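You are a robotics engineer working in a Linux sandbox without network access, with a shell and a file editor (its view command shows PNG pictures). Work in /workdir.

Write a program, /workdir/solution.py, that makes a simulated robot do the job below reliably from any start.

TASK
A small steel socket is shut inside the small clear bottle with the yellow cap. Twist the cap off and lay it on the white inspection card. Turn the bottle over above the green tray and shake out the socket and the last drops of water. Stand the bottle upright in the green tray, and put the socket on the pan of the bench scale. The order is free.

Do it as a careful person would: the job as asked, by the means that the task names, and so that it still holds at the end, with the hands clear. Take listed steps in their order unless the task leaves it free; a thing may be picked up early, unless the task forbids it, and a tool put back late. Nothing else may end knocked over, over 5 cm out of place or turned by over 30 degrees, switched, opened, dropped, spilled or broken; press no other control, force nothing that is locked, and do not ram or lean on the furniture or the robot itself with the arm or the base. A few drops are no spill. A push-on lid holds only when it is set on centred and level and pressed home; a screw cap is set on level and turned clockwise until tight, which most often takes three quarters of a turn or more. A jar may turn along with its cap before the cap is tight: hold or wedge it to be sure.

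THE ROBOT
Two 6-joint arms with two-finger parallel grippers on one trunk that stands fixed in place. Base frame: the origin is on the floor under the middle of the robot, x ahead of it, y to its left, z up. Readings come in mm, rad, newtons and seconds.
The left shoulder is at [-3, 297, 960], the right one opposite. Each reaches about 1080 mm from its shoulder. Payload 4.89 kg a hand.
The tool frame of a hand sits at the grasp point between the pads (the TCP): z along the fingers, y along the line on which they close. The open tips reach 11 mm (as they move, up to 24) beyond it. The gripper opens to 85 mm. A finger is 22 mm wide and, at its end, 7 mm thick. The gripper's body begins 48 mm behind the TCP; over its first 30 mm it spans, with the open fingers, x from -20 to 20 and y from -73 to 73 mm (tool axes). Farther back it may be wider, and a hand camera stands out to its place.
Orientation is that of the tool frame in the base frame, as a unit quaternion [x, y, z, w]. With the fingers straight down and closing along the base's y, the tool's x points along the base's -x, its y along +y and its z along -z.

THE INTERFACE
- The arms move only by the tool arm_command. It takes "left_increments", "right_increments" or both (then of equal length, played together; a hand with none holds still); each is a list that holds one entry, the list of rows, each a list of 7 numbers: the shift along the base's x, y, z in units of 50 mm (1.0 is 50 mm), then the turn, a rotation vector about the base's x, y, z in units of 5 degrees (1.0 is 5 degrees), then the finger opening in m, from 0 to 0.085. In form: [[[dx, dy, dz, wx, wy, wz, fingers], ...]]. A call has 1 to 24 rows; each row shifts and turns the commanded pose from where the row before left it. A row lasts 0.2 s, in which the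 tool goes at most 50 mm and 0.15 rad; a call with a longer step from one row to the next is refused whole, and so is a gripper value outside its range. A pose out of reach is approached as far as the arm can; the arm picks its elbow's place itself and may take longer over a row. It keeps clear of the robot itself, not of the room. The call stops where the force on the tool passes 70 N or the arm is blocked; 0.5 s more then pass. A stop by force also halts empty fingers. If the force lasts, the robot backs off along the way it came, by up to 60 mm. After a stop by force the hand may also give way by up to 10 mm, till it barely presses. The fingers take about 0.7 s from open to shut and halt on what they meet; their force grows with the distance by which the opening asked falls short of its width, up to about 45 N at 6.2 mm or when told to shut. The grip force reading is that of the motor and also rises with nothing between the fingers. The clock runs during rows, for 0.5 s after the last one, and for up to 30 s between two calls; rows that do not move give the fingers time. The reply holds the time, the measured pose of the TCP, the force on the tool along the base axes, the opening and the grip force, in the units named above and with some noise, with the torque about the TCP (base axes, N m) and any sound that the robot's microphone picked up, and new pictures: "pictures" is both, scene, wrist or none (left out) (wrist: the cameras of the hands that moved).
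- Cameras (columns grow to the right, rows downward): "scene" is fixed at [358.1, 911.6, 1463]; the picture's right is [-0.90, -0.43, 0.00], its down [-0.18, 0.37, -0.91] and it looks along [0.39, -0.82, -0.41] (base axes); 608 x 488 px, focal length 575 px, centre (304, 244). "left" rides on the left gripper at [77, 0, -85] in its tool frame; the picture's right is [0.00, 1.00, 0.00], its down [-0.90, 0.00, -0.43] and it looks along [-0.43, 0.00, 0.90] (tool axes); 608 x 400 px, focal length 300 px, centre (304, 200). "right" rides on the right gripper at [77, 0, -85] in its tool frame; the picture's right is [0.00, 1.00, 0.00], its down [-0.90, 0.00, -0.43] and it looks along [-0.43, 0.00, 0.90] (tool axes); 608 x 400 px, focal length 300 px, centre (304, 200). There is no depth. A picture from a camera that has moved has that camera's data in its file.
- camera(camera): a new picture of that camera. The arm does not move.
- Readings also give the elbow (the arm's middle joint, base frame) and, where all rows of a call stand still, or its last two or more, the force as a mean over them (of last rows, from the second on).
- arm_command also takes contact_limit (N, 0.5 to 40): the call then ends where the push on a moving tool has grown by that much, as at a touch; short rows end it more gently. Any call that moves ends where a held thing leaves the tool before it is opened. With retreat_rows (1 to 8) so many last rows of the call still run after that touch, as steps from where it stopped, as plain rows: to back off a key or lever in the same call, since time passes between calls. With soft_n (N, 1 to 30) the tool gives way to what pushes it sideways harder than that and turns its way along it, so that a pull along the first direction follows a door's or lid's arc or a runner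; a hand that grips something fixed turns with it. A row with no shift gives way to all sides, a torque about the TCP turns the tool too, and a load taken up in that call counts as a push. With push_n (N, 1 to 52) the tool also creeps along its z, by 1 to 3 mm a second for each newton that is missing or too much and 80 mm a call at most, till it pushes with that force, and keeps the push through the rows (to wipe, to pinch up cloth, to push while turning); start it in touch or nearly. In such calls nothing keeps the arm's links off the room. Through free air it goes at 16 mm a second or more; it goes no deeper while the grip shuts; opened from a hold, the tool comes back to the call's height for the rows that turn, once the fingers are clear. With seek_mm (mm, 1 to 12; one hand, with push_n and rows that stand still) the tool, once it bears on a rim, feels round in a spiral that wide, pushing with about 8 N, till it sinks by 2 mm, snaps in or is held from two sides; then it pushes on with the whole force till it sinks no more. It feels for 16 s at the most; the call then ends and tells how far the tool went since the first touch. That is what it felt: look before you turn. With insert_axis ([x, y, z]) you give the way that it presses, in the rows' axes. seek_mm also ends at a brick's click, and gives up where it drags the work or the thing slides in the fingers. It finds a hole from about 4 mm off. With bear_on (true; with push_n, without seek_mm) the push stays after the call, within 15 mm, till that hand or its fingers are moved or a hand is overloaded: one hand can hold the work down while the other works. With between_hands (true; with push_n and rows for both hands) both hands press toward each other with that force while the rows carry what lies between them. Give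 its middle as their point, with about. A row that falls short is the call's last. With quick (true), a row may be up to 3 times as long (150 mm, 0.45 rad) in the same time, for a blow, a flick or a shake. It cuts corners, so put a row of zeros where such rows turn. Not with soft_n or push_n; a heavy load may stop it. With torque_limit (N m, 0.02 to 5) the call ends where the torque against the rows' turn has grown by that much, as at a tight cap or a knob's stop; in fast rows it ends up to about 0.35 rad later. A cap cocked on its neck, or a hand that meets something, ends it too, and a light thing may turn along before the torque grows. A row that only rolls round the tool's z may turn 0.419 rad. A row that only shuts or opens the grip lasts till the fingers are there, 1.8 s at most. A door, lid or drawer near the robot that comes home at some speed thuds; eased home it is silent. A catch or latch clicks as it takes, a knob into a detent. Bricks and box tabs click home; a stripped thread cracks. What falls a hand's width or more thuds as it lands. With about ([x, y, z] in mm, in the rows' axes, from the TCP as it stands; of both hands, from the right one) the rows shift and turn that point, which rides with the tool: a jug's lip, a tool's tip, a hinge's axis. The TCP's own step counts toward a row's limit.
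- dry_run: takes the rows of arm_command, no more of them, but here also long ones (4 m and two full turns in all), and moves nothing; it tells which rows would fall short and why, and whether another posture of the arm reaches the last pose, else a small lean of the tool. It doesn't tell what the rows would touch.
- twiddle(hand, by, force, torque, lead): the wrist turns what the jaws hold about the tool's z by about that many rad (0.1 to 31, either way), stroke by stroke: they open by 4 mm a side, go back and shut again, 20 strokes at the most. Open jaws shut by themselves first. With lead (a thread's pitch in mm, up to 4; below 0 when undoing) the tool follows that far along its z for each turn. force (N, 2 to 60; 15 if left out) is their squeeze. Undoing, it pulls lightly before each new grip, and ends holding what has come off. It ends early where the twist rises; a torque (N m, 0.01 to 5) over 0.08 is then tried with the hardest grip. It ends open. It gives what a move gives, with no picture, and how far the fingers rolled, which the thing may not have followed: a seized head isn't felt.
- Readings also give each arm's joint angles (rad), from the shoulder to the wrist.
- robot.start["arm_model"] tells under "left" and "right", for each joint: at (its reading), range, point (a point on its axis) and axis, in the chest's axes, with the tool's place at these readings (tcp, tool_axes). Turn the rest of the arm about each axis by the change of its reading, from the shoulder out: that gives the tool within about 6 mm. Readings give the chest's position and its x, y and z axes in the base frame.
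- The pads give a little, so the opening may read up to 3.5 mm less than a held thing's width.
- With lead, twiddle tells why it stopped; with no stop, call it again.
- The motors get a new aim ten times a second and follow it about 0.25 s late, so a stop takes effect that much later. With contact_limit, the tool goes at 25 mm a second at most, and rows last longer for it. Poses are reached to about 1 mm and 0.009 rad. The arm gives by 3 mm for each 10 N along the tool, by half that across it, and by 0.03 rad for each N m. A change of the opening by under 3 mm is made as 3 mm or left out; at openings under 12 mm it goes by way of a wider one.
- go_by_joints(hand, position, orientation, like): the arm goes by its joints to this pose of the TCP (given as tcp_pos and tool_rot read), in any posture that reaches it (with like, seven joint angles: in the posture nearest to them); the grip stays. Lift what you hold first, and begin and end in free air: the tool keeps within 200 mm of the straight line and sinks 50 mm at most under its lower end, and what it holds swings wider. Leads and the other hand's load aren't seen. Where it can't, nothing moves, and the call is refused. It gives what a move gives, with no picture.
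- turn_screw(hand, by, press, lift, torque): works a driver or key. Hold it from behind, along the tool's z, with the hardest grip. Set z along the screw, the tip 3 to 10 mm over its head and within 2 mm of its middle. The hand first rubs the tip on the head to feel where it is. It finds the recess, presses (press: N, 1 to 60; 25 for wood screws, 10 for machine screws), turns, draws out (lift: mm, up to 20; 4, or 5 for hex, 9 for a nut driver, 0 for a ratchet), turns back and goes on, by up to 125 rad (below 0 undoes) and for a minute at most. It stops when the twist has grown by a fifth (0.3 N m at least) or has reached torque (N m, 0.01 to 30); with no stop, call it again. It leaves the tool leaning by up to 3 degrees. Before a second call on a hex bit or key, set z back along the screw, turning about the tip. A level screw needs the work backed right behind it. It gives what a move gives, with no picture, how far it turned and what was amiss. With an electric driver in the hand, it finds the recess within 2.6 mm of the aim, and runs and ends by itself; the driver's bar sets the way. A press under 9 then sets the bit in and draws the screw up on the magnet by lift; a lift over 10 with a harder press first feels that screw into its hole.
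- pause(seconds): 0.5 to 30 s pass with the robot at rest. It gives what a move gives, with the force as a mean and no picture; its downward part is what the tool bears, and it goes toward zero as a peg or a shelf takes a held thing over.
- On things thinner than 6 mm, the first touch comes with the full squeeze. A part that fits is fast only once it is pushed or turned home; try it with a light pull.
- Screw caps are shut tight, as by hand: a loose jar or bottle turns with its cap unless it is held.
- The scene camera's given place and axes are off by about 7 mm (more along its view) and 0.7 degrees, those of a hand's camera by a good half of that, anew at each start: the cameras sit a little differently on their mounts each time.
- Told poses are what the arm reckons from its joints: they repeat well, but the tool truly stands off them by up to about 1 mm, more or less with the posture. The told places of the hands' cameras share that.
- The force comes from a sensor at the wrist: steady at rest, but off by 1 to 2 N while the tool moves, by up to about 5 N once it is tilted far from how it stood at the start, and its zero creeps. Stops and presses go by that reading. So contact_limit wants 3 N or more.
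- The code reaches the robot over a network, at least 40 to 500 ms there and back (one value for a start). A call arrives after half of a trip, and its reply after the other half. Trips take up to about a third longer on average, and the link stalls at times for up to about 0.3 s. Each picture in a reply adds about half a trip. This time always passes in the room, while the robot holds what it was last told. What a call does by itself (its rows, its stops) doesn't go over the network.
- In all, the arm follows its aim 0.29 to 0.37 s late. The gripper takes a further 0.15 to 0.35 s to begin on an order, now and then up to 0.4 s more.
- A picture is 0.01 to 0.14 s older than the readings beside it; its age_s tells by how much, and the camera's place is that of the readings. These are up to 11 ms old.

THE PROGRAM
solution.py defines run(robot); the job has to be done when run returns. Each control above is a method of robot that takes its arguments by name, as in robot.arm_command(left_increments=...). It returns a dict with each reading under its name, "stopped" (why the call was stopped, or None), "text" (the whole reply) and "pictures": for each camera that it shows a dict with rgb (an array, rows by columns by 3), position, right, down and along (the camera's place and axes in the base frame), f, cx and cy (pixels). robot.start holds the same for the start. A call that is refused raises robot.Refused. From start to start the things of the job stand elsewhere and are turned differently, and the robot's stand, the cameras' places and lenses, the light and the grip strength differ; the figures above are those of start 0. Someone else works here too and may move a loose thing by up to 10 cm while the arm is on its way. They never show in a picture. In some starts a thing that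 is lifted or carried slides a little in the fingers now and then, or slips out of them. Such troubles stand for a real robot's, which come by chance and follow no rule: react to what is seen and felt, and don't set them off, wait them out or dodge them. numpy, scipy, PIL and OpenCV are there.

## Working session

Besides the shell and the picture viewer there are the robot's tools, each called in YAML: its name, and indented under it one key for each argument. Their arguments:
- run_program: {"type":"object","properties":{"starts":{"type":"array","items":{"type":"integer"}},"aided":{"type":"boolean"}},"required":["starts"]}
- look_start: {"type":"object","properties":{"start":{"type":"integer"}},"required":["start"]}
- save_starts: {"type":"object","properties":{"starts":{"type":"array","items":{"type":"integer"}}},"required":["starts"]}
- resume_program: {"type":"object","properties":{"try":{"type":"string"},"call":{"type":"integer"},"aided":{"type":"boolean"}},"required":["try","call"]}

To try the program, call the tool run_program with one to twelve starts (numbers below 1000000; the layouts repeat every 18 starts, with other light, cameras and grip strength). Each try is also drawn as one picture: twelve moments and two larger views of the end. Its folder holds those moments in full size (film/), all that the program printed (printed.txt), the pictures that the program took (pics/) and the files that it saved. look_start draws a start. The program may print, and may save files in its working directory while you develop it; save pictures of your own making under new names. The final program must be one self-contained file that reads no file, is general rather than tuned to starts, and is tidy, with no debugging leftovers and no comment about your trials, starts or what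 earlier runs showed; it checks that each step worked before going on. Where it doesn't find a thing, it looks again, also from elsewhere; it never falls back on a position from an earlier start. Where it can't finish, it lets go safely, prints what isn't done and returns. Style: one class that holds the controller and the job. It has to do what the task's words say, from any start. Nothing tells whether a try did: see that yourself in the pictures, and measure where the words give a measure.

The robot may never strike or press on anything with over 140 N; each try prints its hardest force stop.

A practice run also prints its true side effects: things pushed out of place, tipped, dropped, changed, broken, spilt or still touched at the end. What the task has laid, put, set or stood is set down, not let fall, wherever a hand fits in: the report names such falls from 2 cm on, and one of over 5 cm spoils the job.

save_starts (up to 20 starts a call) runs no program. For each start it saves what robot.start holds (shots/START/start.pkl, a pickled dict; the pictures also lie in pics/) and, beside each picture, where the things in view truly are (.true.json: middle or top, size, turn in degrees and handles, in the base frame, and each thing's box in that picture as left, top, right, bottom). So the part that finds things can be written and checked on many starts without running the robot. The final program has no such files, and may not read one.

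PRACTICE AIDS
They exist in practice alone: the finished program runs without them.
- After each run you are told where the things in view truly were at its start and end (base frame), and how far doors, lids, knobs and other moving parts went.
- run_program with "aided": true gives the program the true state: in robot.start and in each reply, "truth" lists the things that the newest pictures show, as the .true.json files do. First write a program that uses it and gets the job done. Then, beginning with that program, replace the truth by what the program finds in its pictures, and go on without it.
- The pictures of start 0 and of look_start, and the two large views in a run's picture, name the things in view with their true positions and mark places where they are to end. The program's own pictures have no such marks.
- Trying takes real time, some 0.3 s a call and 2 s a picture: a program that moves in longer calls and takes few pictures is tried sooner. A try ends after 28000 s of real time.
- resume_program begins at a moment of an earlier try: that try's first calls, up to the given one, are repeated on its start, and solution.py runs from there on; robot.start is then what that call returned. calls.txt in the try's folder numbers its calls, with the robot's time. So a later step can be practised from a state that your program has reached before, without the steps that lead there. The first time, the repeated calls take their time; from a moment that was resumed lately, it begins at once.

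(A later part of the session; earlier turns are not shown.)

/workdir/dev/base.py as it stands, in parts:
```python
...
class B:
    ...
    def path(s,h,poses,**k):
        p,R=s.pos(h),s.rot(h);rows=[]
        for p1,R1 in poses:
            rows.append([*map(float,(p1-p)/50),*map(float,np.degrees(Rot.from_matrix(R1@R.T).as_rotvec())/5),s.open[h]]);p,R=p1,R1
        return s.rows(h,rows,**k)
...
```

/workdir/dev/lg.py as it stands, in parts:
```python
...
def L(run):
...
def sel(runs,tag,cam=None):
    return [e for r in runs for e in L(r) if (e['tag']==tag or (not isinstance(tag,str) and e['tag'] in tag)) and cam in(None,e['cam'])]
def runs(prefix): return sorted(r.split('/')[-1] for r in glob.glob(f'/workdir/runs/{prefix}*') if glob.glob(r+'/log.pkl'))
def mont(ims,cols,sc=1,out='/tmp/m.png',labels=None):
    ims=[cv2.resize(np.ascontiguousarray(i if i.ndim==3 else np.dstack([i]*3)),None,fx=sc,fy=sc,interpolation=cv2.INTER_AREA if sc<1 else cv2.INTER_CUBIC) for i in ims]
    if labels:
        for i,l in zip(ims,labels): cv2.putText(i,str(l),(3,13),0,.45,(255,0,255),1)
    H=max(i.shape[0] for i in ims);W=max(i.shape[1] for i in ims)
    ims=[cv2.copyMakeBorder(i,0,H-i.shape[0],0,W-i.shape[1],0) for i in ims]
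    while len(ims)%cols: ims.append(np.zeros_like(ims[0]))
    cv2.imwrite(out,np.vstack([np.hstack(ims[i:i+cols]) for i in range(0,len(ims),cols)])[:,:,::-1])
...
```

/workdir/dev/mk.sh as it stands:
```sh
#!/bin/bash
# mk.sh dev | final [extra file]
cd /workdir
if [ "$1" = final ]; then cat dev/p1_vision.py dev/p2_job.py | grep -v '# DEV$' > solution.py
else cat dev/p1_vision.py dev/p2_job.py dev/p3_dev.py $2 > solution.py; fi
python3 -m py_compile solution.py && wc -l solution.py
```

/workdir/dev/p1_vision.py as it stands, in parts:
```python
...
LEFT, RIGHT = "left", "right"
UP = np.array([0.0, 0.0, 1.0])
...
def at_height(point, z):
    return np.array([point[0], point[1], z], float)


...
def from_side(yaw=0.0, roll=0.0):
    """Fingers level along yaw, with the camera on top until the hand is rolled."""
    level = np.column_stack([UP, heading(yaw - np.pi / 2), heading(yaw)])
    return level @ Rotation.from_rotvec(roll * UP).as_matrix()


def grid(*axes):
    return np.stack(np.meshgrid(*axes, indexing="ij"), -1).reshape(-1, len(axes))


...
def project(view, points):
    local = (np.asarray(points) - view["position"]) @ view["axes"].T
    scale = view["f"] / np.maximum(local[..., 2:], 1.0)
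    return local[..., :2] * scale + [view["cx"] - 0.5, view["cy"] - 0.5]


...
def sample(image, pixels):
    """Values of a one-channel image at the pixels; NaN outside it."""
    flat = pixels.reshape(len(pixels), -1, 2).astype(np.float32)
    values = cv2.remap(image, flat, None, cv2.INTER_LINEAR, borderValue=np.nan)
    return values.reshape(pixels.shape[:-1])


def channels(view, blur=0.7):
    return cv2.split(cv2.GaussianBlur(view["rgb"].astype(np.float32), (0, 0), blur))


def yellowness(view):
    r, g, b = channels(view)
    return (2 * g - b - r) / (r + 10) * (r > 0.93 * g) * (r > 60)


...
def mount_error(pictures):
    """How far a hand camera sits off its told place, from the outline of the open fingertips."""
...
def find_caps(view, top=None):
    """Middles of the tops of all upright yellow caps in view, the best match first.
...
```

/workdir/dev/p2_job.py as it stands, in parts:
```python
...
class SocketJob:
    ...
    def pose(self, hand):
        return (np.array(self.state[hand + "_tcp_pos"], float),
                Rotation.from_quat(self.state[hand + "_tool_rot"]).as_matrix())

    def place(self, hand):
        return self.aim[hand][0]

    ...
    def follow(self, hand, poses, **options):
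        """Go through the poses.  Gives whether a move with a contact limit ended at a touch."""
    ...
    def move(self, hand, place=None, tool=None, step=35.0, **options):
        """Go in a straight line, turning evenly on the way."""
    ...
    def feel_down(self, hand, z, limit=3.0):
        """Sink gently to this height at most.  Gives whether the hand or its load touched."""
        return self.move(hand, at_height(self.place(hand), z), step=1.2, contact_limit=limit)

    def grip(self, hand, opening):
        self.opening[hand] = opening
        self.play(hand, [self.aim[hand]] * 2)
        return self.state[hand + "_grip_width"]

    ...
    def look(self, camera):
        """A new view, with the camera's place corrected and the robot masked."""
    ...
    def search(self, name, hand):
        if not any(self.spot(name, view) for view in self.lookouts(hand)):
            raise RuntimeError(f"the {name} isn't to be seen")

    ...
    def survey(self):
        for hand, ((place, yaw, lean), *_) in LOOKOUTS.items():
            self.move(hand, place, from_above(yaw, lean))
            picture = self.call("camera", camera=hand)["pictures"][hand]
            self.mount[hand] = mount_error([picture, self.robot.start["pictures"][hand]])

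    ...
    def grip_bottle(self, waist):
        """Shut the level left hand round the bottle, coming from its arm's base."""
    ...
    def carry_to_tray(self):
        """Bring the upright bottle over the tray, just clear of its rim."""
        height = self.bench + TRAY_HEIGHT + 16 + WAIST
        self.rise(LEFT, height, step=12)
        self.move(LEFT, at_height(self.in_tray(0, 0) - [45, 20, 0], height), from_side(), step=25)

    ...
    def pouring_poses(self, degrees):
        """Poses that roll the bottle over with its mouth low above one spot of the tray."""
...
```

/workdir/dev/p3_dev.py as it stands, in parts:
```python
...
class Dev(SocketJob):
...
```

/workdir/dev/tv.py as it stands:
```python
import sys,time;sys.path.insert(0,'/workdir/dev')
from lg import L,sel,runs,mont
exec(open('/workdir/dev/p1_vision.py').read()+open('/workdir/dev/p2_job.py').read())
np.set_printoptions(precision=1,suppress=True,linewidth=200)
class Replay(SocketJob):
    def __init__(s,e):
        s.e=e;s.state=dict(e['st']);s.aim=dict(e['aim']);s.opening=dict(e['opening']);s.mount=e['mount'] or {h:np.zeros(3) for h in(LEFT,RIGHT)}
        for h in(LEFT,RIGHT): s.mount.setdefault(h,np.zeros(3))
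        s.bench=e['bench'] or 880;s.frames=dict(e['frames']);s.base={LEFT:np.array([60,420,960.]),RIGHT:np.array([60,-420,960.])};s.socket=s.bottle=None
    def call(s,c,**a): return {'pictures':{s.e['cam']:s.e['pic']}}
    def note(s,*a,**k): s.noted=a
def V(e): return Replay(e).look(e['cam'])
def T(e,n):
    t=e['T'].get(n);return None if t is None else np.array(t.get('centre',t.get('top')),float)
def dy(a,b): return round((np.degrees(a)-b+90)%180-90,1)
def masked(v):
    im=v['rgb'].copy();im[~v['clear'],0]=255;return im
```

View /workdir/runs/012_start7/film.png

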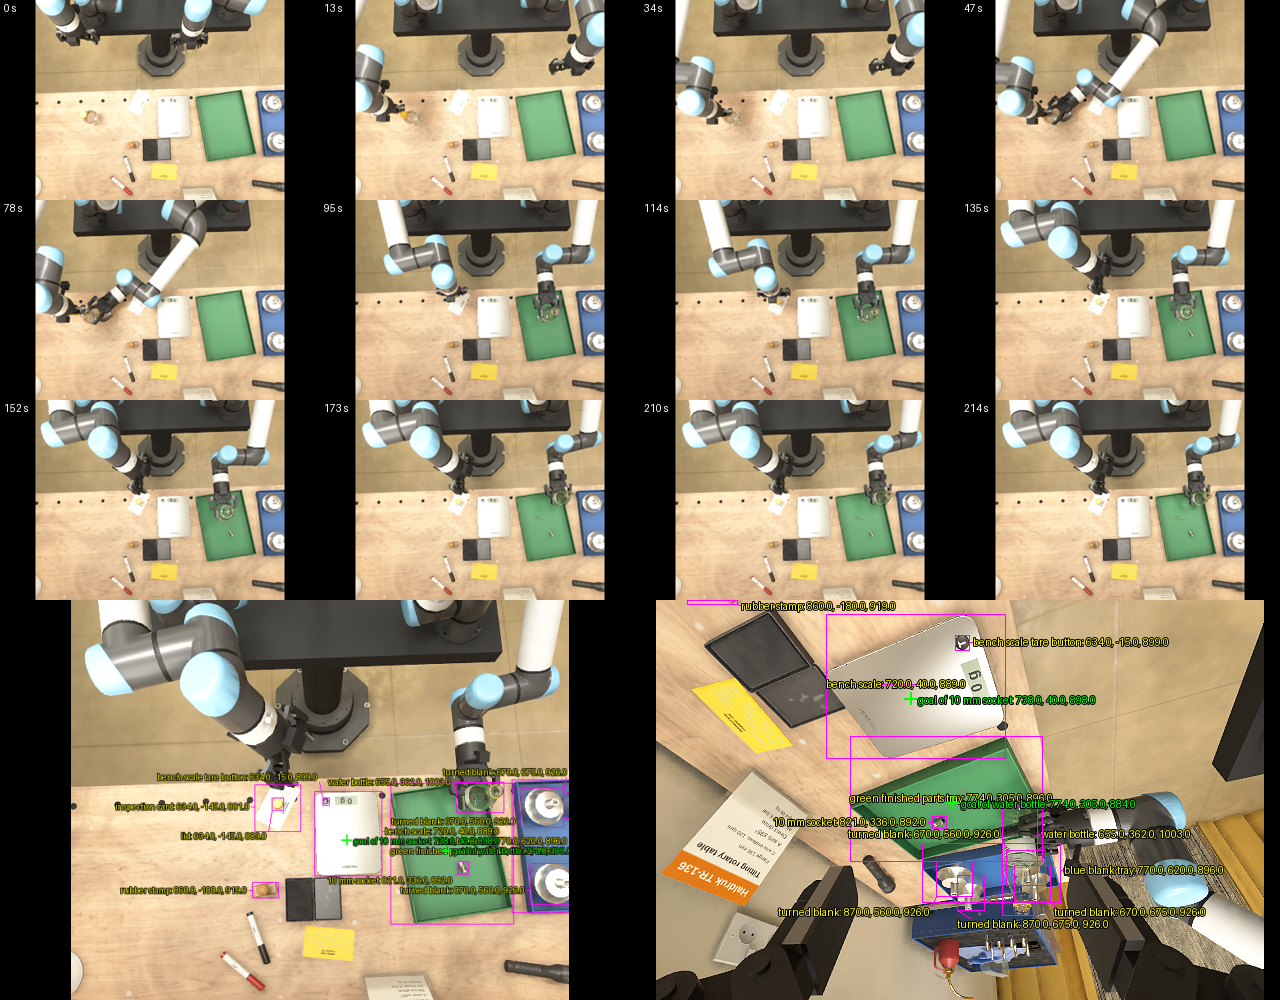

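```bash
cd /workdir; grep -nE '^(5[0-9]|6[0-6]) ' runs/012_start7/log.txt | cut -c1-110; sed -n 55,68p runs/012_start7/calls.txt | cut -c1-150
cat > dev/x1.py <<'E'


def run(robot):
    import pickle
    start = dict(robot.start)
    start.setdefault('arm_model', {h: {'point': [[60., 420. * s, 0.]]} for h, s in (('left', 1), ('right', -1))})
    robot.start.update(start)
    job = Dev(robot)
    job.opening[LEFT] = 0; job.bench = 880.5; job.mount = {h: np.zeros(3) for h in (LEFT, RIGHT)}
    job.frames['tray'] = (np.array([774., 305, 912.5]), 0.12)
    try:
        p, R = job.aim[LEFT]
        job.frames['tray'] = (p + 108 * R[:, 0] + [45, 30, 0], 0.0)
        for a in range(168, -1, -14):
            job.follow(LEFT, job.pouring_poses([a, max(a - 7, 0)]))
            job.look(LEFT)
            t = job.T['water bottle']; p, R = job.pose(LEFT)
            print(a, job.state['time'], (np.array(t['centre']) - p) @ R, t['tilt'], job.state['left_grip_width'], job.state['left_grip_force'], job.state['left_wrist_force'])
    finally:
        pickle.dump(job.LOG, open('log.pkl', 'wb'))
E
dev/mk.sh dev dev/x1.py
```

```text
61:50 126.1 shake_out/empty_bottle left [ 733.6  282.4 1030. ] w 58.8 F [-0.3, -2.5, 2.7]  
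62:51 131.7 shake_out/empty_bottle left [ 733.6  185.6 1007.3] w 58.8 F [-0.2, -2.4, 3.1]  
63:52 135.3 shake_out/empty_bottle left [ 733.6  267.7 1027.9] w 58.8 F [-0.3, -2.7, 2.9]  
64:53 137.7 shake_out/empty_bottle left [ 733.2  267.3 1028.6] w 58.8 F [-0.1, -2.6, 3.2]  
65:54 140.1 shake_out/empty_bottle left [ 733.3  267.2 1028.4] w 58.8 F [-0.4, -2.7, 3.1]  
69:56 143.7 shake_out/empty_bottle left [ 733.8  267.4 1027.3] w 58.8 F [-0.3, -2.3, 3.3]  
70:57 146.9 shake_out/empty_bottle left [ 733.7  267.2 1028.1] w 58.8 F [-0.5, -2.1, 2.9]  
72:59 149.7 shake_out/empty_bottle left [ 733.3  267.7 1029.1] w 58.8 F [-0.3, -2.8, 3.6]  
73:60 152.1 shake_out/empty_bottle left [ 733.1  267.7 1028.5] w 58.8 F [-0.2, -2.6, 3.4]  
75:62 157.9 shake_out/empty_bottle left [ 733.5  269.3 1029.3] w 57.6 F [0.0, -2.7, 2.8]  
76:63 158.9 shake_out/empty_bottle left [ 733.9  281.9 1029.6] w 57.6 F [-0.2, -2.6, 3.4]  
77:64 161.3 empty_bottle/_run_code left [ 879.1  391.4 1030. ] w 57.6 F [-0.4, -2.8, 2.9]  
78:65 162.3 watch_tray/empty_bottle right [ 619.7  -67.1 1250.3] w 84.8 F [-1.3, 1.5, 0.2]  
55 140.2 s camera
56 143.7 s arm_command
57 146.9 s arm_command
58 147.1 s camera
59 149.7 s arm_command
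60 152.1 s arm_command
61 152.2 s camera
62 157.9 s arm_command
63 158.9 s arm_command
64 161.3 s arm_command
65 162.3 s arm_command
66 162.5 s camera
67 166.4 s arm_command
68 167.6 s arm_command
860 solution.py
```

resume_program:
  try: "012_start7"
  call: 61
  aided: true

```text
start 7: the program ran to its end; ended at 172 s after 26 calls; force stops 0; side effects: bottle is still touched; picture: runs/013_start7/film.png
truly, at the start (base frame, mm): water bottle middle [720.0, -370.0, 986.0], turned 0.0 degrees; card top [634.0, -145.0, 882.0], turned 58.0 degrees; green finished parts tray middle [774.0, 305.0, 896.0], turned -173.0 degrees; green finished parts tray inside top [774.0, 305.0, 884.0], turned -173.0 degrees; 10 mm socket middle [720.0, -370.0, 898.0], turned 0.0 degrees; bench scale pan top [738.0, 40.0, 898.0], turned -90.0 degrees; lid middle [720.0, -370.0, 1090.0], turned 0.0 degrees; bench scale tare button middle [634.0, -15.0, 899.0], slid to -0.0 (shut 0.0, open 2.0); bench scale middle [720.0, 40.0, 889.0], turned -90.0 degrees; inspection card middle [634.0, -145.0, 881.0], turned -28.0 degrees
truly, at the end (base frame, mm): water bottle middle [732.0, 282.0, 1064.0], turned 45.0 degrees; card top [634.0, -145.0, 882.0], turned 58.0 degrees; green finished parts tray middle [774.0, 305.0, 896.0], turned -173.0 degrees; green finished parts tray inside top [774.0, 305.0, 884.0], turned -173.0 degrees; 10 mm socket middle [821.0, 336.0, 892.0], turned 110.0 degrees; bench scale pan top [738.0, 40.0, 898.0], turned -90.0 degrees; bench scale middle [720.0, 40.0, 889.0], turned -90.0 degrees; turned blank middle [670.0, 560.0, 926.0], turned 0.0 degrees; turned blank middle [870.0, 560.0, 926.0], turned 0.0 degrees;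 bench scale tare button middle [634.0, -15.0, 899.0], slid to -0.0 (shut 0.0, open 2.0); lid middle [634.0, -145.0, 889.0], turned 180.0 degrees; blue blank tray middle [770.0, 620.0, 896.0], turned 0.0 degrees; inspection card middle [634.0, -145.0, 881.0], turned -28.0 degrees; ink pad middle [888.0, -55.0, 888.0], turned 0.0 degrees; data sheet middle [1120.0, 140.0, 985.0], its own corners [[1084.0, 213.0, 888.0], [1085.0, 67.0, 888.0], [1156.0, 67.0, 1081.0], [1156.0, 213.0, 1081.0]], 38% lying open; turned blank middle [670.0, 675.0, 926.0], turned 0.0 degrees
truly, parts that move: bench scale tare button slides from 0 (shut) to 2 (open) mm: -0 at the start, -0 to -0 on the way, -0 at the end; left workbench drawer slides from 0 (shut) to 385 (open) mm: 0 at the start, 0 to 0 on the way, 0 at the end
168 154.9 [35.2  0.1 -2.7] 161 58.0 40.4 [-0.3, -2.3, 3.3]
154 156.3 [34.9 -0.5 -2.9] 147 58.0 40.5 [-0.2, -2.4, 3.1]
140 157.8 [34.7 -0.3 -3. ] 133 58.0 40.2 [-0.3, -2.3, 3.2]
126 159.2 [36.1 -0.7 -3.2] 119 58.0 40.7 [-0.2, -2.3, 3.6]
112 160.6 [35.4 -0.7 -2.6] 105 58.0 40.0 [-0.3, -2.4, 3.0]
98 162.1 [34.5 -0.1 -2.5] 91 58.0 40.5 [-0.1, -2.7, 3.2]
84 163.5 [34.9 -0.7 -2.5] 77 58.0 40.2 [0.0, -2.6, 3.2]
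70 164.9 [34.7 -0.3 -3. ] 63 58.0 40.1 [-0.4, -2.4, 3.0]
56 166.3 [34.9  0.3 -2.6] 49 58.0 40.7 [0.1, -2.8, 3.2]
42 167.8 [35.4  0.1 -2.8] 35 58.0 39.9 [0.0, -3.1, 3.1]
28 169.2 [34.4  0.4 -3. ] 21 58.0 40.2 [-0.1, -2.6, 3.1]
14 170.8 [34.5 -0.1 -2.9] 8 58.0 40.6 [-0.1, -2.7, 3.0]
0 172.2 [34.8  0.7 -1.9] 2 58.0 40.6 [-0.1, -2.4, 3.3]
```

```bash
cd /workdir; python3 - <<'E'
import sys;sys.path.insert(0,'/workdir/dev')
from tv import *
A=[e for e in L('013_start7') if e['cam']=='left']
B=sel(['006_start1','006_start2','006_start5'],('held','inv'),'left')
es=[A[-13],A[-7],A[-1]]+B[:6]
mont([e['pic']['rgb'] for e in es],3,.75)
E
```

```text
(no output)
```

View /tmp/m.png

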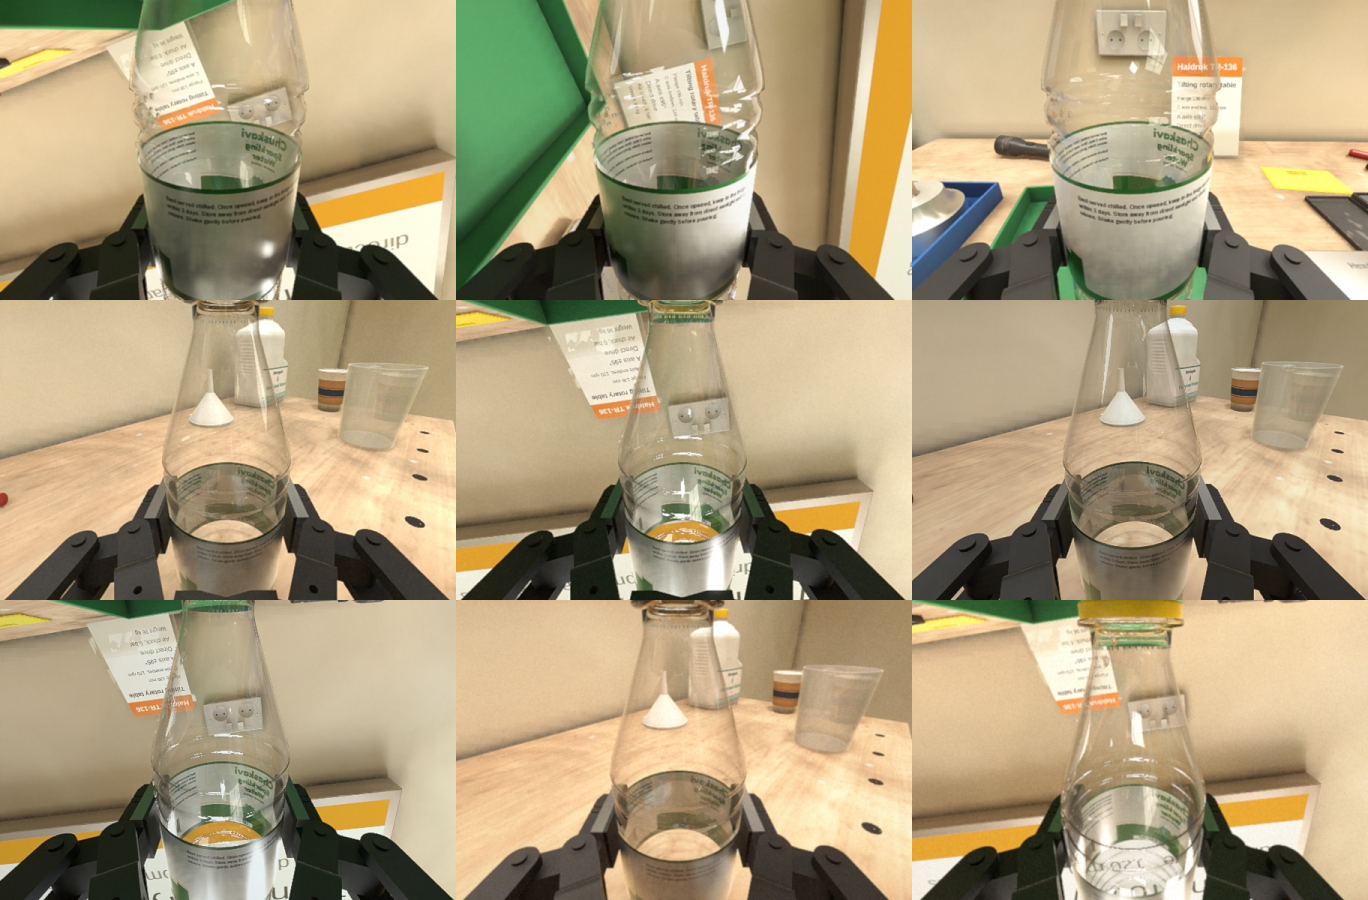

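```bash
cd /workdir; python3 - <<'E'
import sys;sys.path.insert(0,'/workdir/dev')
from tv import *
A=[e for e in L('012_start12') if e['cam']=='right' and ('cap' in e['tag'])]
print([(e['tag'][:9],len(find_caps(V(e)))) for e in A])
B=[e for e in L('012_start18') if 'pick' in e['tag']]
es=[A[0],A[3],A[4]]
ims=[masked(V(e)) for e in es]+[np.clip(yellowness(V(e))*250+60,0,255).astype(np.uint8) for e in es]+[masked(V(e)) for e in B[:3]]
mont(ims,3,.75)
for e in es: y=yellowness(V(e));print(np.median(y),np.percentile(y,99.7))
E
```

```text
[('lookouts/', 1), ('centre_ov', 1), ('centre_ov', 1), ('centre_ov', 0), ('lookouts/', 0), ('lookouts/', 0), ('lookouts/', 0), ('lookouts/', 1), ('centre_ov', 1), ('centre_ov', 1), ('centre_ov', 0), ('lookouts/', 1), ('centre_ov', 1), ('centre_ov', 1), ('centre_ov', 1), ('lay_cap/_', 0), ('settle_ov', 0), ('settle_ov', 0), ('lay_cap/_', 1)]
0.04950548 0.49489695
0.07917777 0.50328875
0.085782826 0.46018752
```

View /tmp/m.png

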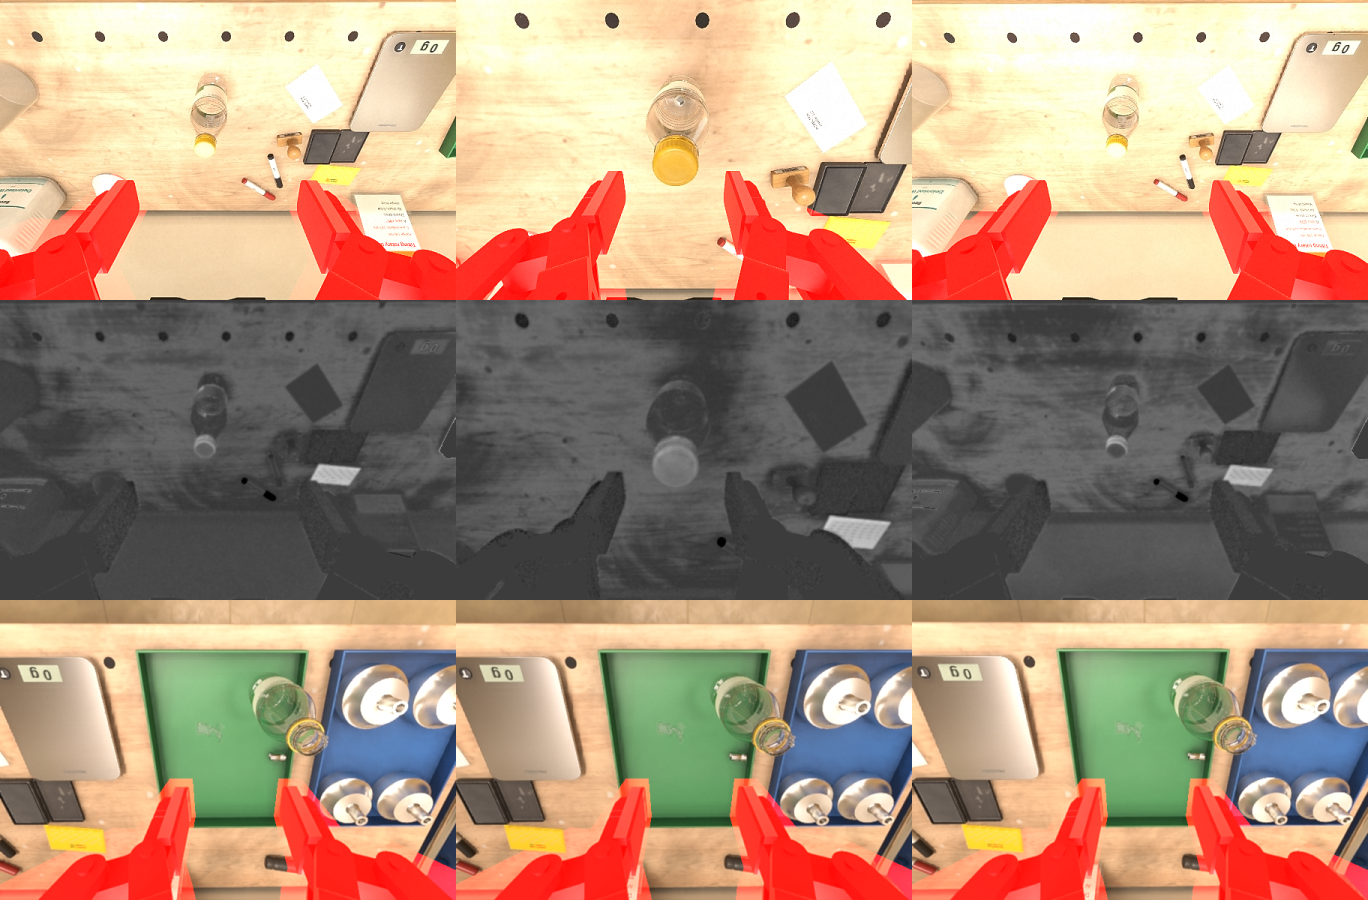

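```bash
cd /workdir; cat > dev/x1.py <<'E'


def run(robot):
    import pickle
    robot.start.setdefault('arm_model', {h: {'point': [[60., 420. * s, 0.]]} for h, s in (('left', 1), ('right', -1))})
    job = Dev(robot)
    job.opening[LEFT] = 0; job.bench = 880.5; job.mount = {h: np.zeros(3) for h in (LEFT, RIGHT)}
    try:
        p, R = job.aim[LEFT]
        job.frames['tray'] = (p + 108 * R[:, 0] + [45, 30, 0], 0.0)
        last = None
        for a in [*range(168, 100, -7)] + [95, 90, 85, 90] * 30:
            try:
                job.follow(LEFT, job.pouring_poses([a]))
            except RuntimeError as e:
                print(a, job.state['time'], e); job.look(LEFT); job.look(RIGHT); print(job.T['water bottle']); break
            if job.state['left_grip_width'] != last:
                last = job.state['left_grip_width']
                job.look(LEFT)
                t = job.T['water bottle']; p, R = job.pose(LEFT)
                print(a, job.n, job.state['time'], (np.array(t['centre']) - p) @ R, t['tilt'], job.state['left_grip_width'], job.state['left_grip_force'], job.state['left_wrist_force'])
                if abs(((np.array(t['centre']) - p) @ R)[0]) > 15: job.look(RIGHT); break
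    finally:
        pickle.dump(job.LOG, open('log.pkl', 'wb'))
E
dev/mk.sh dev dev/x1.py
```

```text
864 solution.py
```

resume_program:
  try: "012_start7"
  call: 55
  aided: true

```text
start 7: the program crashed; ended at 151 s after 12 calls; force stops 0; side effects: bottle tipped; bottle is still touched; picture: runs/014_start7/film.png
truly, at the start (base frame, mm): water bottle middle [720.0, -370.0, 986.0], turned 0.0 degrees; card top [634.0, -145.0, 882.0], turned 58.0 degrees; green finished parts tray middle [774.0, 305.0, 896.0], turned -173.0 degrees; green finished parts tray inside top [774.0, 305.0, 884.0], turned -173.0 degrees; 10 mm socket middle [720.0, -370.0, 898.0], turned 0.0 degrees; bench scale pan top [738.0, 40.0, 898.0], turned -90.0 degrees; lid middle [720.0, -370.0, 1090.0], turned 0.0 degrees; bench scale tare button middle [634.0, -15.0, 899.0], slid to -0.0 (shut 0.0, open 2.0); bench scale middle [720.0, 40.0, 889.0], turned -90.0 degrees; inspection card middle [634.0, -145.0, 881.0], turned -28.0 degrees
truly, at the end (base frame, mm): water bottle middle [735.0, 179.0, 1005.0], turned -16.0 degrees; card top [634.0, -145.0, 882.0], turned 58.0 degrees; green finished parts tray middle [774.0, 305.0, 896.0], turned -173.0 degrees; green finished parts tray inside top [774.0, 305.0, 884.0], turned -173.0 degrees; 10 mm socket middle [821.0, 336.0, 892.0], turned 110.0 degrees; bench scale pan top [738.0, 40.0, 898.0], turned -90.0 degrees; bench scale middle [720.0, 40.0, 889.0], turned -90.0 degrees; bench scale tare button middle [634.0, -15.0, 899.0], slid to -0.0 (shut 0.0, open 2.0); ink pad middle [888.0, -55.0, 888.0], turned 0.0 degrees; inspection card middle [1000.0, -20.0, 881.0], turned -97.0 degrees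; lid middle [634.0, -145.0, 889.0], turned 180.0 degrees; inspection card middle [634.0, -145.0, 881.0], turned -28.0 degrees; data sheet stand middle [1120.0, 140.0, 971.0], turned -90.0 degrees; data sheet middle [1120.0, 140.0, 985.0], its own corners [[1084.0, 213.0, 888.0], [1085.0, 67.0, 888.0], [1156.0, 67.0, 1081.0], [1156.0, 213.0, 1081.0]], 38% lying open; rubber stamp middle [860.0, -180.0, 919.0], turned -80.0 degrees; turned blank middle [670.0, 560.0, 926.0], turned 0.0 degrees
truly, parts that move: bench scale tare button slides from 0 (shut) to 2 (open) mm: -0 at the start, -0 to -0 on the way, -0 at the end; left workbench drawer slides from 0 (shut) to 385 (open) mm: 0 at the start, 0 to 0 on the way, 0 at the end
168 2 141.4 [ 1.9 -0.3  1.9] 168 58.8 37.9 [-0.5, -2.3, 3.2]
Traceback (most recent call last):
  File "solution.py", line 854, in run
    job.follow(LEFT, job.pouring_poses([a]))
    ~~~~~~~~~~^^^^^^^^^^^^^^^^^^^^^^^^^^^^^^
  File "solution.py", line 394, in follow
    stopped = self.play(hand, poses, **options)
  File "solution.py", line 385, in play
    stopped = self.call("arm_command", **{hand + "_increments": [rows]}, **options)["stopped"]
              ~~~~~~~~~^^^^^^^^^^^^^^^^^^^^^^^^^^^^^^^^^^^^^^^^^^^^^^^^^^^^^^^^^^^^
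  File "solution.py", line 817, in call
    r = super().call(control, **a)
  File "solution.py", line 359, in call
    reply = getattr(self.robot, control)(**arguments)
Refused: row 1 steps farther than a row can; nothing moved
```

```bash
cd /workdir; sed -i 's/range(168, 100, -7)/range(168, 95, -7)/' dev/x1.py; dev/mk.sh dev dev/x1.py
```

```text
864 solution.py
```

resume_program:
  try: "012_start7"
  call: 55
  aided: true

```text
start 7: the program ran to its end; ended at 270 s after 134 calls; force stops 0; side effects: bottle tipped; bottle is still touched; picture: runs/015_start7/film.png
truly, at the start (base frame, mm): water bottle middle [720.0, -370.0, 986.0], turned 0.0 degrees; card top [634.0, -145.0, 882.0], turned 58.0 degrees; green finished parts tray middle [774.0, 305.0, 896.0], turned -173.0 degrees; green finished parts tray inside top [774.0, 305.0, 884.0], turned -173.0 degrees; 10 mm socket middle [720.0, -370.0, 898.0], turned 0.0 degrees; bench scale pan top [738.0, 40.0, 898.0], turned -90.0 degrees; lid middle [720.0, -370.0, 1090.0], turned 0.0 degrees; bench scale tare button middle [634.0, -15.0, 899.0], slid to -0.0 (shut 0.0, open 2.0); bench scale middle [720.0, 40.0, 889.0], turned -90.0 degrees; inspection card middle [634.0, -145.0, 881.0], turned -28.0 degrees
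truly, at the end (base frame, mm): water bottle middle [724.0, 177.0, 1005.0], turned -1.0 degrees; card top [634.0, -145.0, 882.0], turned 58.0 degrees; green finished parts tray middle [774.0, 305.0, 896.0], turned -173.0 degrees; green finished parts tray inside top [774.0, 305.0, 884.0], turned -173.0 degrees; 10 mm socket middle [821.0, 336.0, 892.0], turned 110.0 degrees; bench scale pan top [738.0, 40.0, 898.0], turned -90.0 degrees; bench scale middle [720.0, 40.0, 889.0], turned -90.0 degrees; bench scale tare button middle [634.0, -15.0, 899.0], slid to -0.0 (shut 0.0, open 2.0); ink pad middle [888.0, -55.0, 888.0], turned 0.0 degrees; inspection card middle [1000.0, -20.0, 881.0], turned -97.0 degrees; lid middle [634.0, -145.0, 889.0], turned 180.0 degrees; inspection card middle [634.0, -145.0, 881.0], turned -28.0 degrees; data sheet stand middle [1120.0, 140.0, 971.0], turned -90.0 degrees; data sheet middle [1120.0, 140.0, 985.0], its own corners [[1084.0, 213.0, 888.0], [1085.0, 67.0, 888.0], [1156.0, 67.0, 1081.0], [1156.0, 213.0, 1081.0]], 38% lying open; rubber stamp middle [860.0, -180.0, 919.0], turned -80.0 degrees; turned blank middle [670.0, 560.0, 926.0], turned 0.0 degrees
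truly, parts that move: bench scale tare button slides from 0 (shut) to 2 (open) mm: -0 at the start, -0 to -0 on the way, -0 at the end
168 2 141.4 [ 0.9 -0.5  2. ] 168 58.8 37.8 [-0.2, -2.1, 3.1]
85 24 162.3 [ 0.8 -0.4 -0.9] 85 58.4 36.9 [-0.3, -2.8, 3.0]
85 33 170.6 [ 1.1 -0.9 -4. ] 85 58.0 36.7 [-0.4, -2.8, 3.2]
```

```bash
cd /workdir; cat > dev/x1.py <<'E'


def run(robot):
    import pickle
    robot.start.setdefault('arm_model', {h: {'point': [[60., 420. * s, 0.]]} for h, s in (('left', 1), ('right', -1))})
    job = Dev(robot)
    job.opening[LEFT] = 0; job.bench = 880.5; job.mount = {h: np.zeros(3) for h in (LEFT, RIGHT)}
    try:
        p, R = job.aim[LEFT]
        job.frames['tray'] = (p + 108 * R[:, 0] + [45, 30, 0], 0.0)
        last = None
        job.follow(LEFT, job.pouring_poses(range(168, 89, -6)))
        for a in range(30):
            try:
                job.follow(LEFT, job.pouring_poses([96, 102, 108, 102, 96, 90, 84, 78, 72, 78, 84, 90]))
            except RuntimeError as e:
                print(a, job.state['time'], e, job.TXT[-2]); job.look(LEFT); job.look(RIGHT); print(job.T['water bottle']); break
            if job.state['left_grip_width'] != last:
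                last = job.state['left_grip_width']
                job.look(LEFT)
                t = job.T['water bottle']; p, R = job.pose(LEFT)
                print(a, job.n, job.state['time'], (np.array(t['centre']) - p) @ R, t['tilt'], job.state['left_grip_width'], job.state['left_grip_force'], job.state['left_wrist_force'])
                if abs(((np.array(t['centre']) - p) @ R)).max() > 22: job.look(RIGHT); break
    finally:
        pickle.dump(job.LOG, open('log.pkl', 'wb'))
E
dev/mk.sh dev dev/x1.py
```

```text
865 solution.py
```

resume_program:
  try: "012_start7"
  call: 58
  aided: true

```text
start 7: the program ran to its end; ended at 247 s after 32 calls; force stops 0; side effects: bottle tipped; bottle is still touched; picture: runs/016_start7/film.png
truly, at the start (base frame, mm): water bottle middle [720.0, -370.0, 986.0], turned 0.0 degrees; card top [634.0, -145.0, 882.0], turned 58.0 degrees; green finished parts tray middle [774.0, 305.0, 896.0], turned -173.0 degrees; green finished parts tray inside top [774.0, 305.0, 884.0], turned -173.0 degrees; 10 mm socket middle [720.0, -370.0, 898.0], turned 0.0 degrees; bench scale pan top [738.0, 40.0, 898.0], turned -90.0 degrees; lid middle [720.0, -370.0, 1090.0], turned 0.0 degrees; bench scale tare button middle [634.0, -15.0, 899.0], slid to -0.0 (shut 0.0, open 2.0); bench scale middle [720.0, 40.0, 889.0], turned -90.0 degrees; inspection card middle [634.0, -145.0, 881.0], turned -28.0 degrees
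truly, at the end (base frame, mm): water bottle middle [717.0, 180.0, 1006.0], turned 0.0 degrees; card top [634.0, -145.0, 882.0], turned 58.0 degrees; green finished parts tray middle [774.0, 305.0, 896.0], turned -173.0 degrees; green finished parts tray inside top [774.0, 305.0, 884.0], turned -173.0 degrees; 10 mm socket middle [821.0, 336.0, 892.0], turned 110.0 degrees; bench scale pan top [738.0, 40.0, 898.0], turned -90.0 degrees; bench scale middle [720.0, 40.0, 889.0], turned -90.0 degrees; bench scale tare button middle [634.0, -15.0, 899.0], slid to -0.0 (shut 0.0, open 2.0); ink pad middle [888.0, -55.0, 888.0], turned 0.0 degrees; inspection card middle [1000.0, -20.0, 881.0], turned -97.0 degrees; lid middle [634.0, -145.0, 889.0], turned 180.0 degrees; inspection card middle [634.0, -145.0, 881.0], turned -28.0 degrees; data sheet stand middle [1120.0, 140.0, 971.0], turned -90.0 degrees; data sheet middle [1120.0, 140.0, 985.0], its own corners [[1084.0, 213.0, 888.0], [1085.0, 67.0, 888.0], [1156.0, 67.0, 1081.0], [1156.0, 213.0, 1081.0]], 38% lying open; rubber stamp middle [860.0, -180.0, 919.0], turned -80.0 degrees; turned blank middle [670.0, 560.0, 926.0], turned 0.0 degrees
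truly, parts that move: bench scale tare button slides from 0 (shut) to 2 (open) mm: -0 at the start, -0 to -0 on the way, -0 at the end
0 3 154.2 [ 3.  -0.1 -8.9] 90 58.0 35.9 [-0.3, -2.6, 3.3]
```

```bash
cd /workdir; cat > dev/t2.py <<'E'
from tv import *
def old(run):
    E=L(run);off={h:mount_error([e['pic'] for e in E if e['cam']==h and e['tag'] in('start','survey')]) for h in(LEFT,RIGHT)}
    for e in E:
        e['mount']=off;e['bench']=880;e['frames']={}
        e['aim']={h:(np.array(e['st'][h+'_tcp_pos']),Rotation.from_quat(e['st'][h+'_tool_rot']).as_matrix()) for h in off}
        e['opening']={h:0 if e['st'][h+'_grip_force']>20 else 85 for h in off}
    return E
if __name__=='__main__':
  for r in runs('006'):
    for e in old(r):
        if e['cam']=='left' and e['tag'] in('held','appr100'):
            v=V(e);c=T(e,'water bottle');red=np.log(channels(v,.6)[0]+10)
            a=np.linspace(0,2*np.pi,48,endpoint=False);u=np.c_[np.cos(a),np.sin(a),0*a]
            if e['tag']=='appr100': u=u[u@(v['position']-c)>40]
            out=[]
            for lo,hi,sg in((100,118,-1),(48,64,1)):
                G=grid(np.arange(lo,hi,.25),np.arange(29,34,.25))
                P=c+(G[:,None,:1]-106.5)*UP+G[:,None,1:]*u
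                on,be,ab=(sample(red,project(v,P+k*sg*UP)) for k in(0,2.5,-2.5))
                sc=np.nan_to_num(np.tanh((be-on)/.4)+np.tanh((ab-on)/.4)).mean(1);out.append((G[sc.argmax()],round(float(sc.max()),2)))
            print(r,e['tag'],out)
E
cd dev; python3 t2.py; python3 - <<'E'
from t2 import *
E=old('006_start9');e=[e for e in E if e['tag']=='appr100'][0];f=[e for e in L('012_start15') if e['tag']=='released'][0]
mont([e['pic']['rgb'][:,170:440],f['pic']['rgb'][:,170:440]],2,2)
E
```

```text
006_start1 appr100 [(array([110.8,  31.2]), 1.37), (array([63.8, 32. ]), 1.3)]
006_start1 held [(array([111. ,  31.8]), 1.05), (array([63.8, 33.2]), 0.33)]
006_start11 appr100 [(array([111.,  30.]), 1.25), (array([63.8, 30.5]), 1.1)]
006_start11 held [(array([111.8,  32.5]), 0.88), (array([63.8, 33.8]), 0.15)]
006_start2 appr100 [(array([111.8,  31.5]), 1.64), (array([63.8, 31.2]), 1.31)]
006_start2 held [(array([111.2,  32.5]), 1.12), (array([62.8, 33.8]), 0.28)]
006_start3 appr100 [(array([111. ,  31.5]), 1.47), (array([63.8, 31.8]), 1.24)]
006_start3 held [(array([111.,  32.]), 0.97), (array([63.8, 32.5]), 0.24)]
006_start5 appr100 [(array([111.2,  30.8]), 1.18), (array([63.5, 30.5]), 1.17)]
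006_start5 held [(array([110.8,  32.5]), 0.81), (array([63.8, 33.2]), 0.28)]
006_start9 appr100 [(array([111.5,  31.2]), 1.38), (array([63.8, 31. ]), 1.15)]
006_start9 held [(array([112.2,  32.2]), 0.9), (array([63.8, 33.2]), 0.24)]
```

View /tmp/m.png

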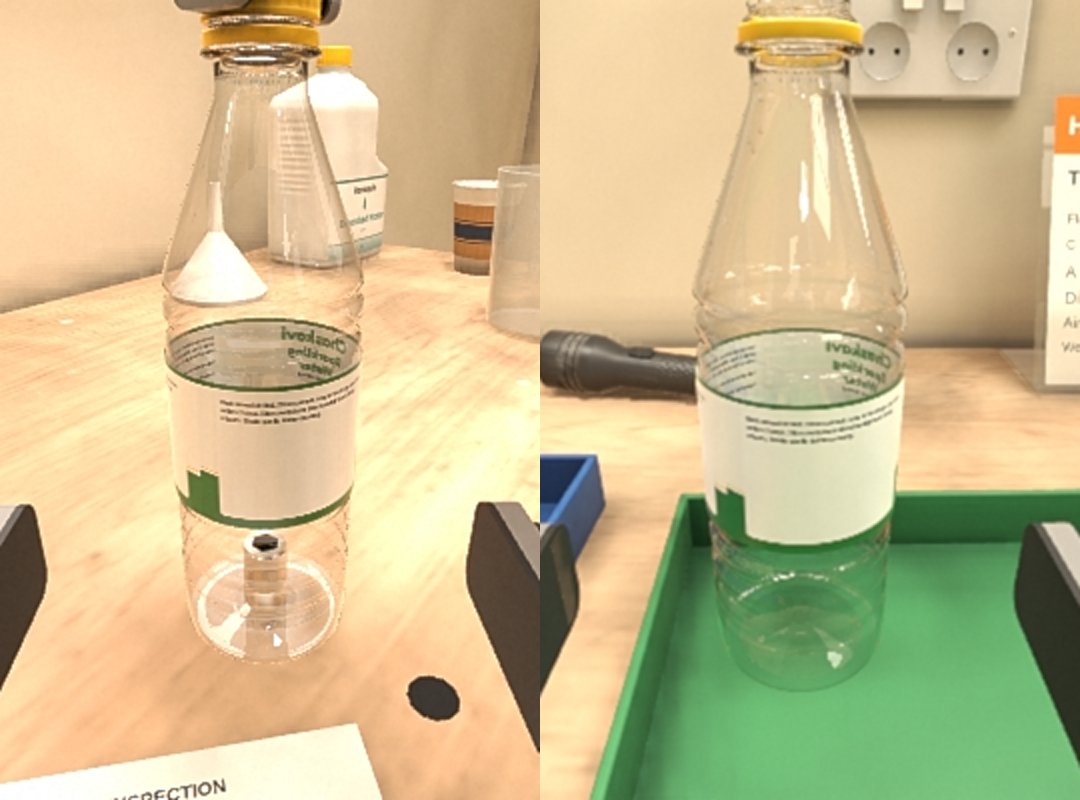

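```bash
cd /workdir; cat > dev/x2.py <<'E'


def run(robot):
    import pickle
    job = Dev(robot)
    rng = np.random.default_rng(int(abs(robot.start['left_tcp_pos'][0]) * 10))
    try:
        job.survey(); job.bench = 880.
        job.move(RIGHT, [560, -400, 1300])
        job.search('tray', LEFT)
        b = np.array(job.T['water bottle']['centre'])
        job.grip_bottle(at_height(b, 985)); job.look(LEFT)
        job.carry_to_tray(); job.look(LEFT)
        job.feel_down(LEFT, 960, 4); job.grip(LEFT, 85)
        for h, pitch, d in [(65, 8, 0), (80, 15, -8), (95, -3, -12), (125, -10, 4), (150, 0, -10), (160, -15, 0), (145, 22, -5)]:
            job.move(LEFT, job.place(LEFT) - [80, 0, 0], step=20); job.note('standing', look=LEFT)
            b = np.array(job.T['water bottle']['centre'])
            if job.T['water bottle']['tilt'] > 3: break
            R = Rotation.from_rotvec([0, np.radians(pitch), 0]).as_matrix() @ from_side()
            p = at_height(b, 884 + h) - d * R[:, 2]
            job.move(LEFT, p - [80, 0, 0], R); job.move(LEFT, p, step=15); w = job.grip(LEFT, 0)
            job.move(LEFT, p + 45 * UP); job.note('odd', look=LEFT)
            job.move(LEFT, at_height(p, 1090), from_side()); job.note('odd', look=LEFT)
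            job.move(LEFT, None, from_side(0, -1.5)); job.move(LEFT, None, from_side(0, -3.0)); job.note('odd', look=LEFT)
            job.move(LEFT, None, from_side(0, -1.5)); job.move(LEFT, None, from_side())
            job.move(LEFT, p + 25 * UP, R); job.feel_down(LEFT, p[2] - 8, 4); job.grip(LEFT, 85)
    except RuntimeError as e:
        print(e)
    finally:
        pickle.dump(job.LOG, open('log.pkl', 'wb'))
        open('log.txt', 'w').write('\n'.join(job.TXT) + '\n')
E
dev/mk.sh dev dev/x2.py
```

```text
871 solution.py
```

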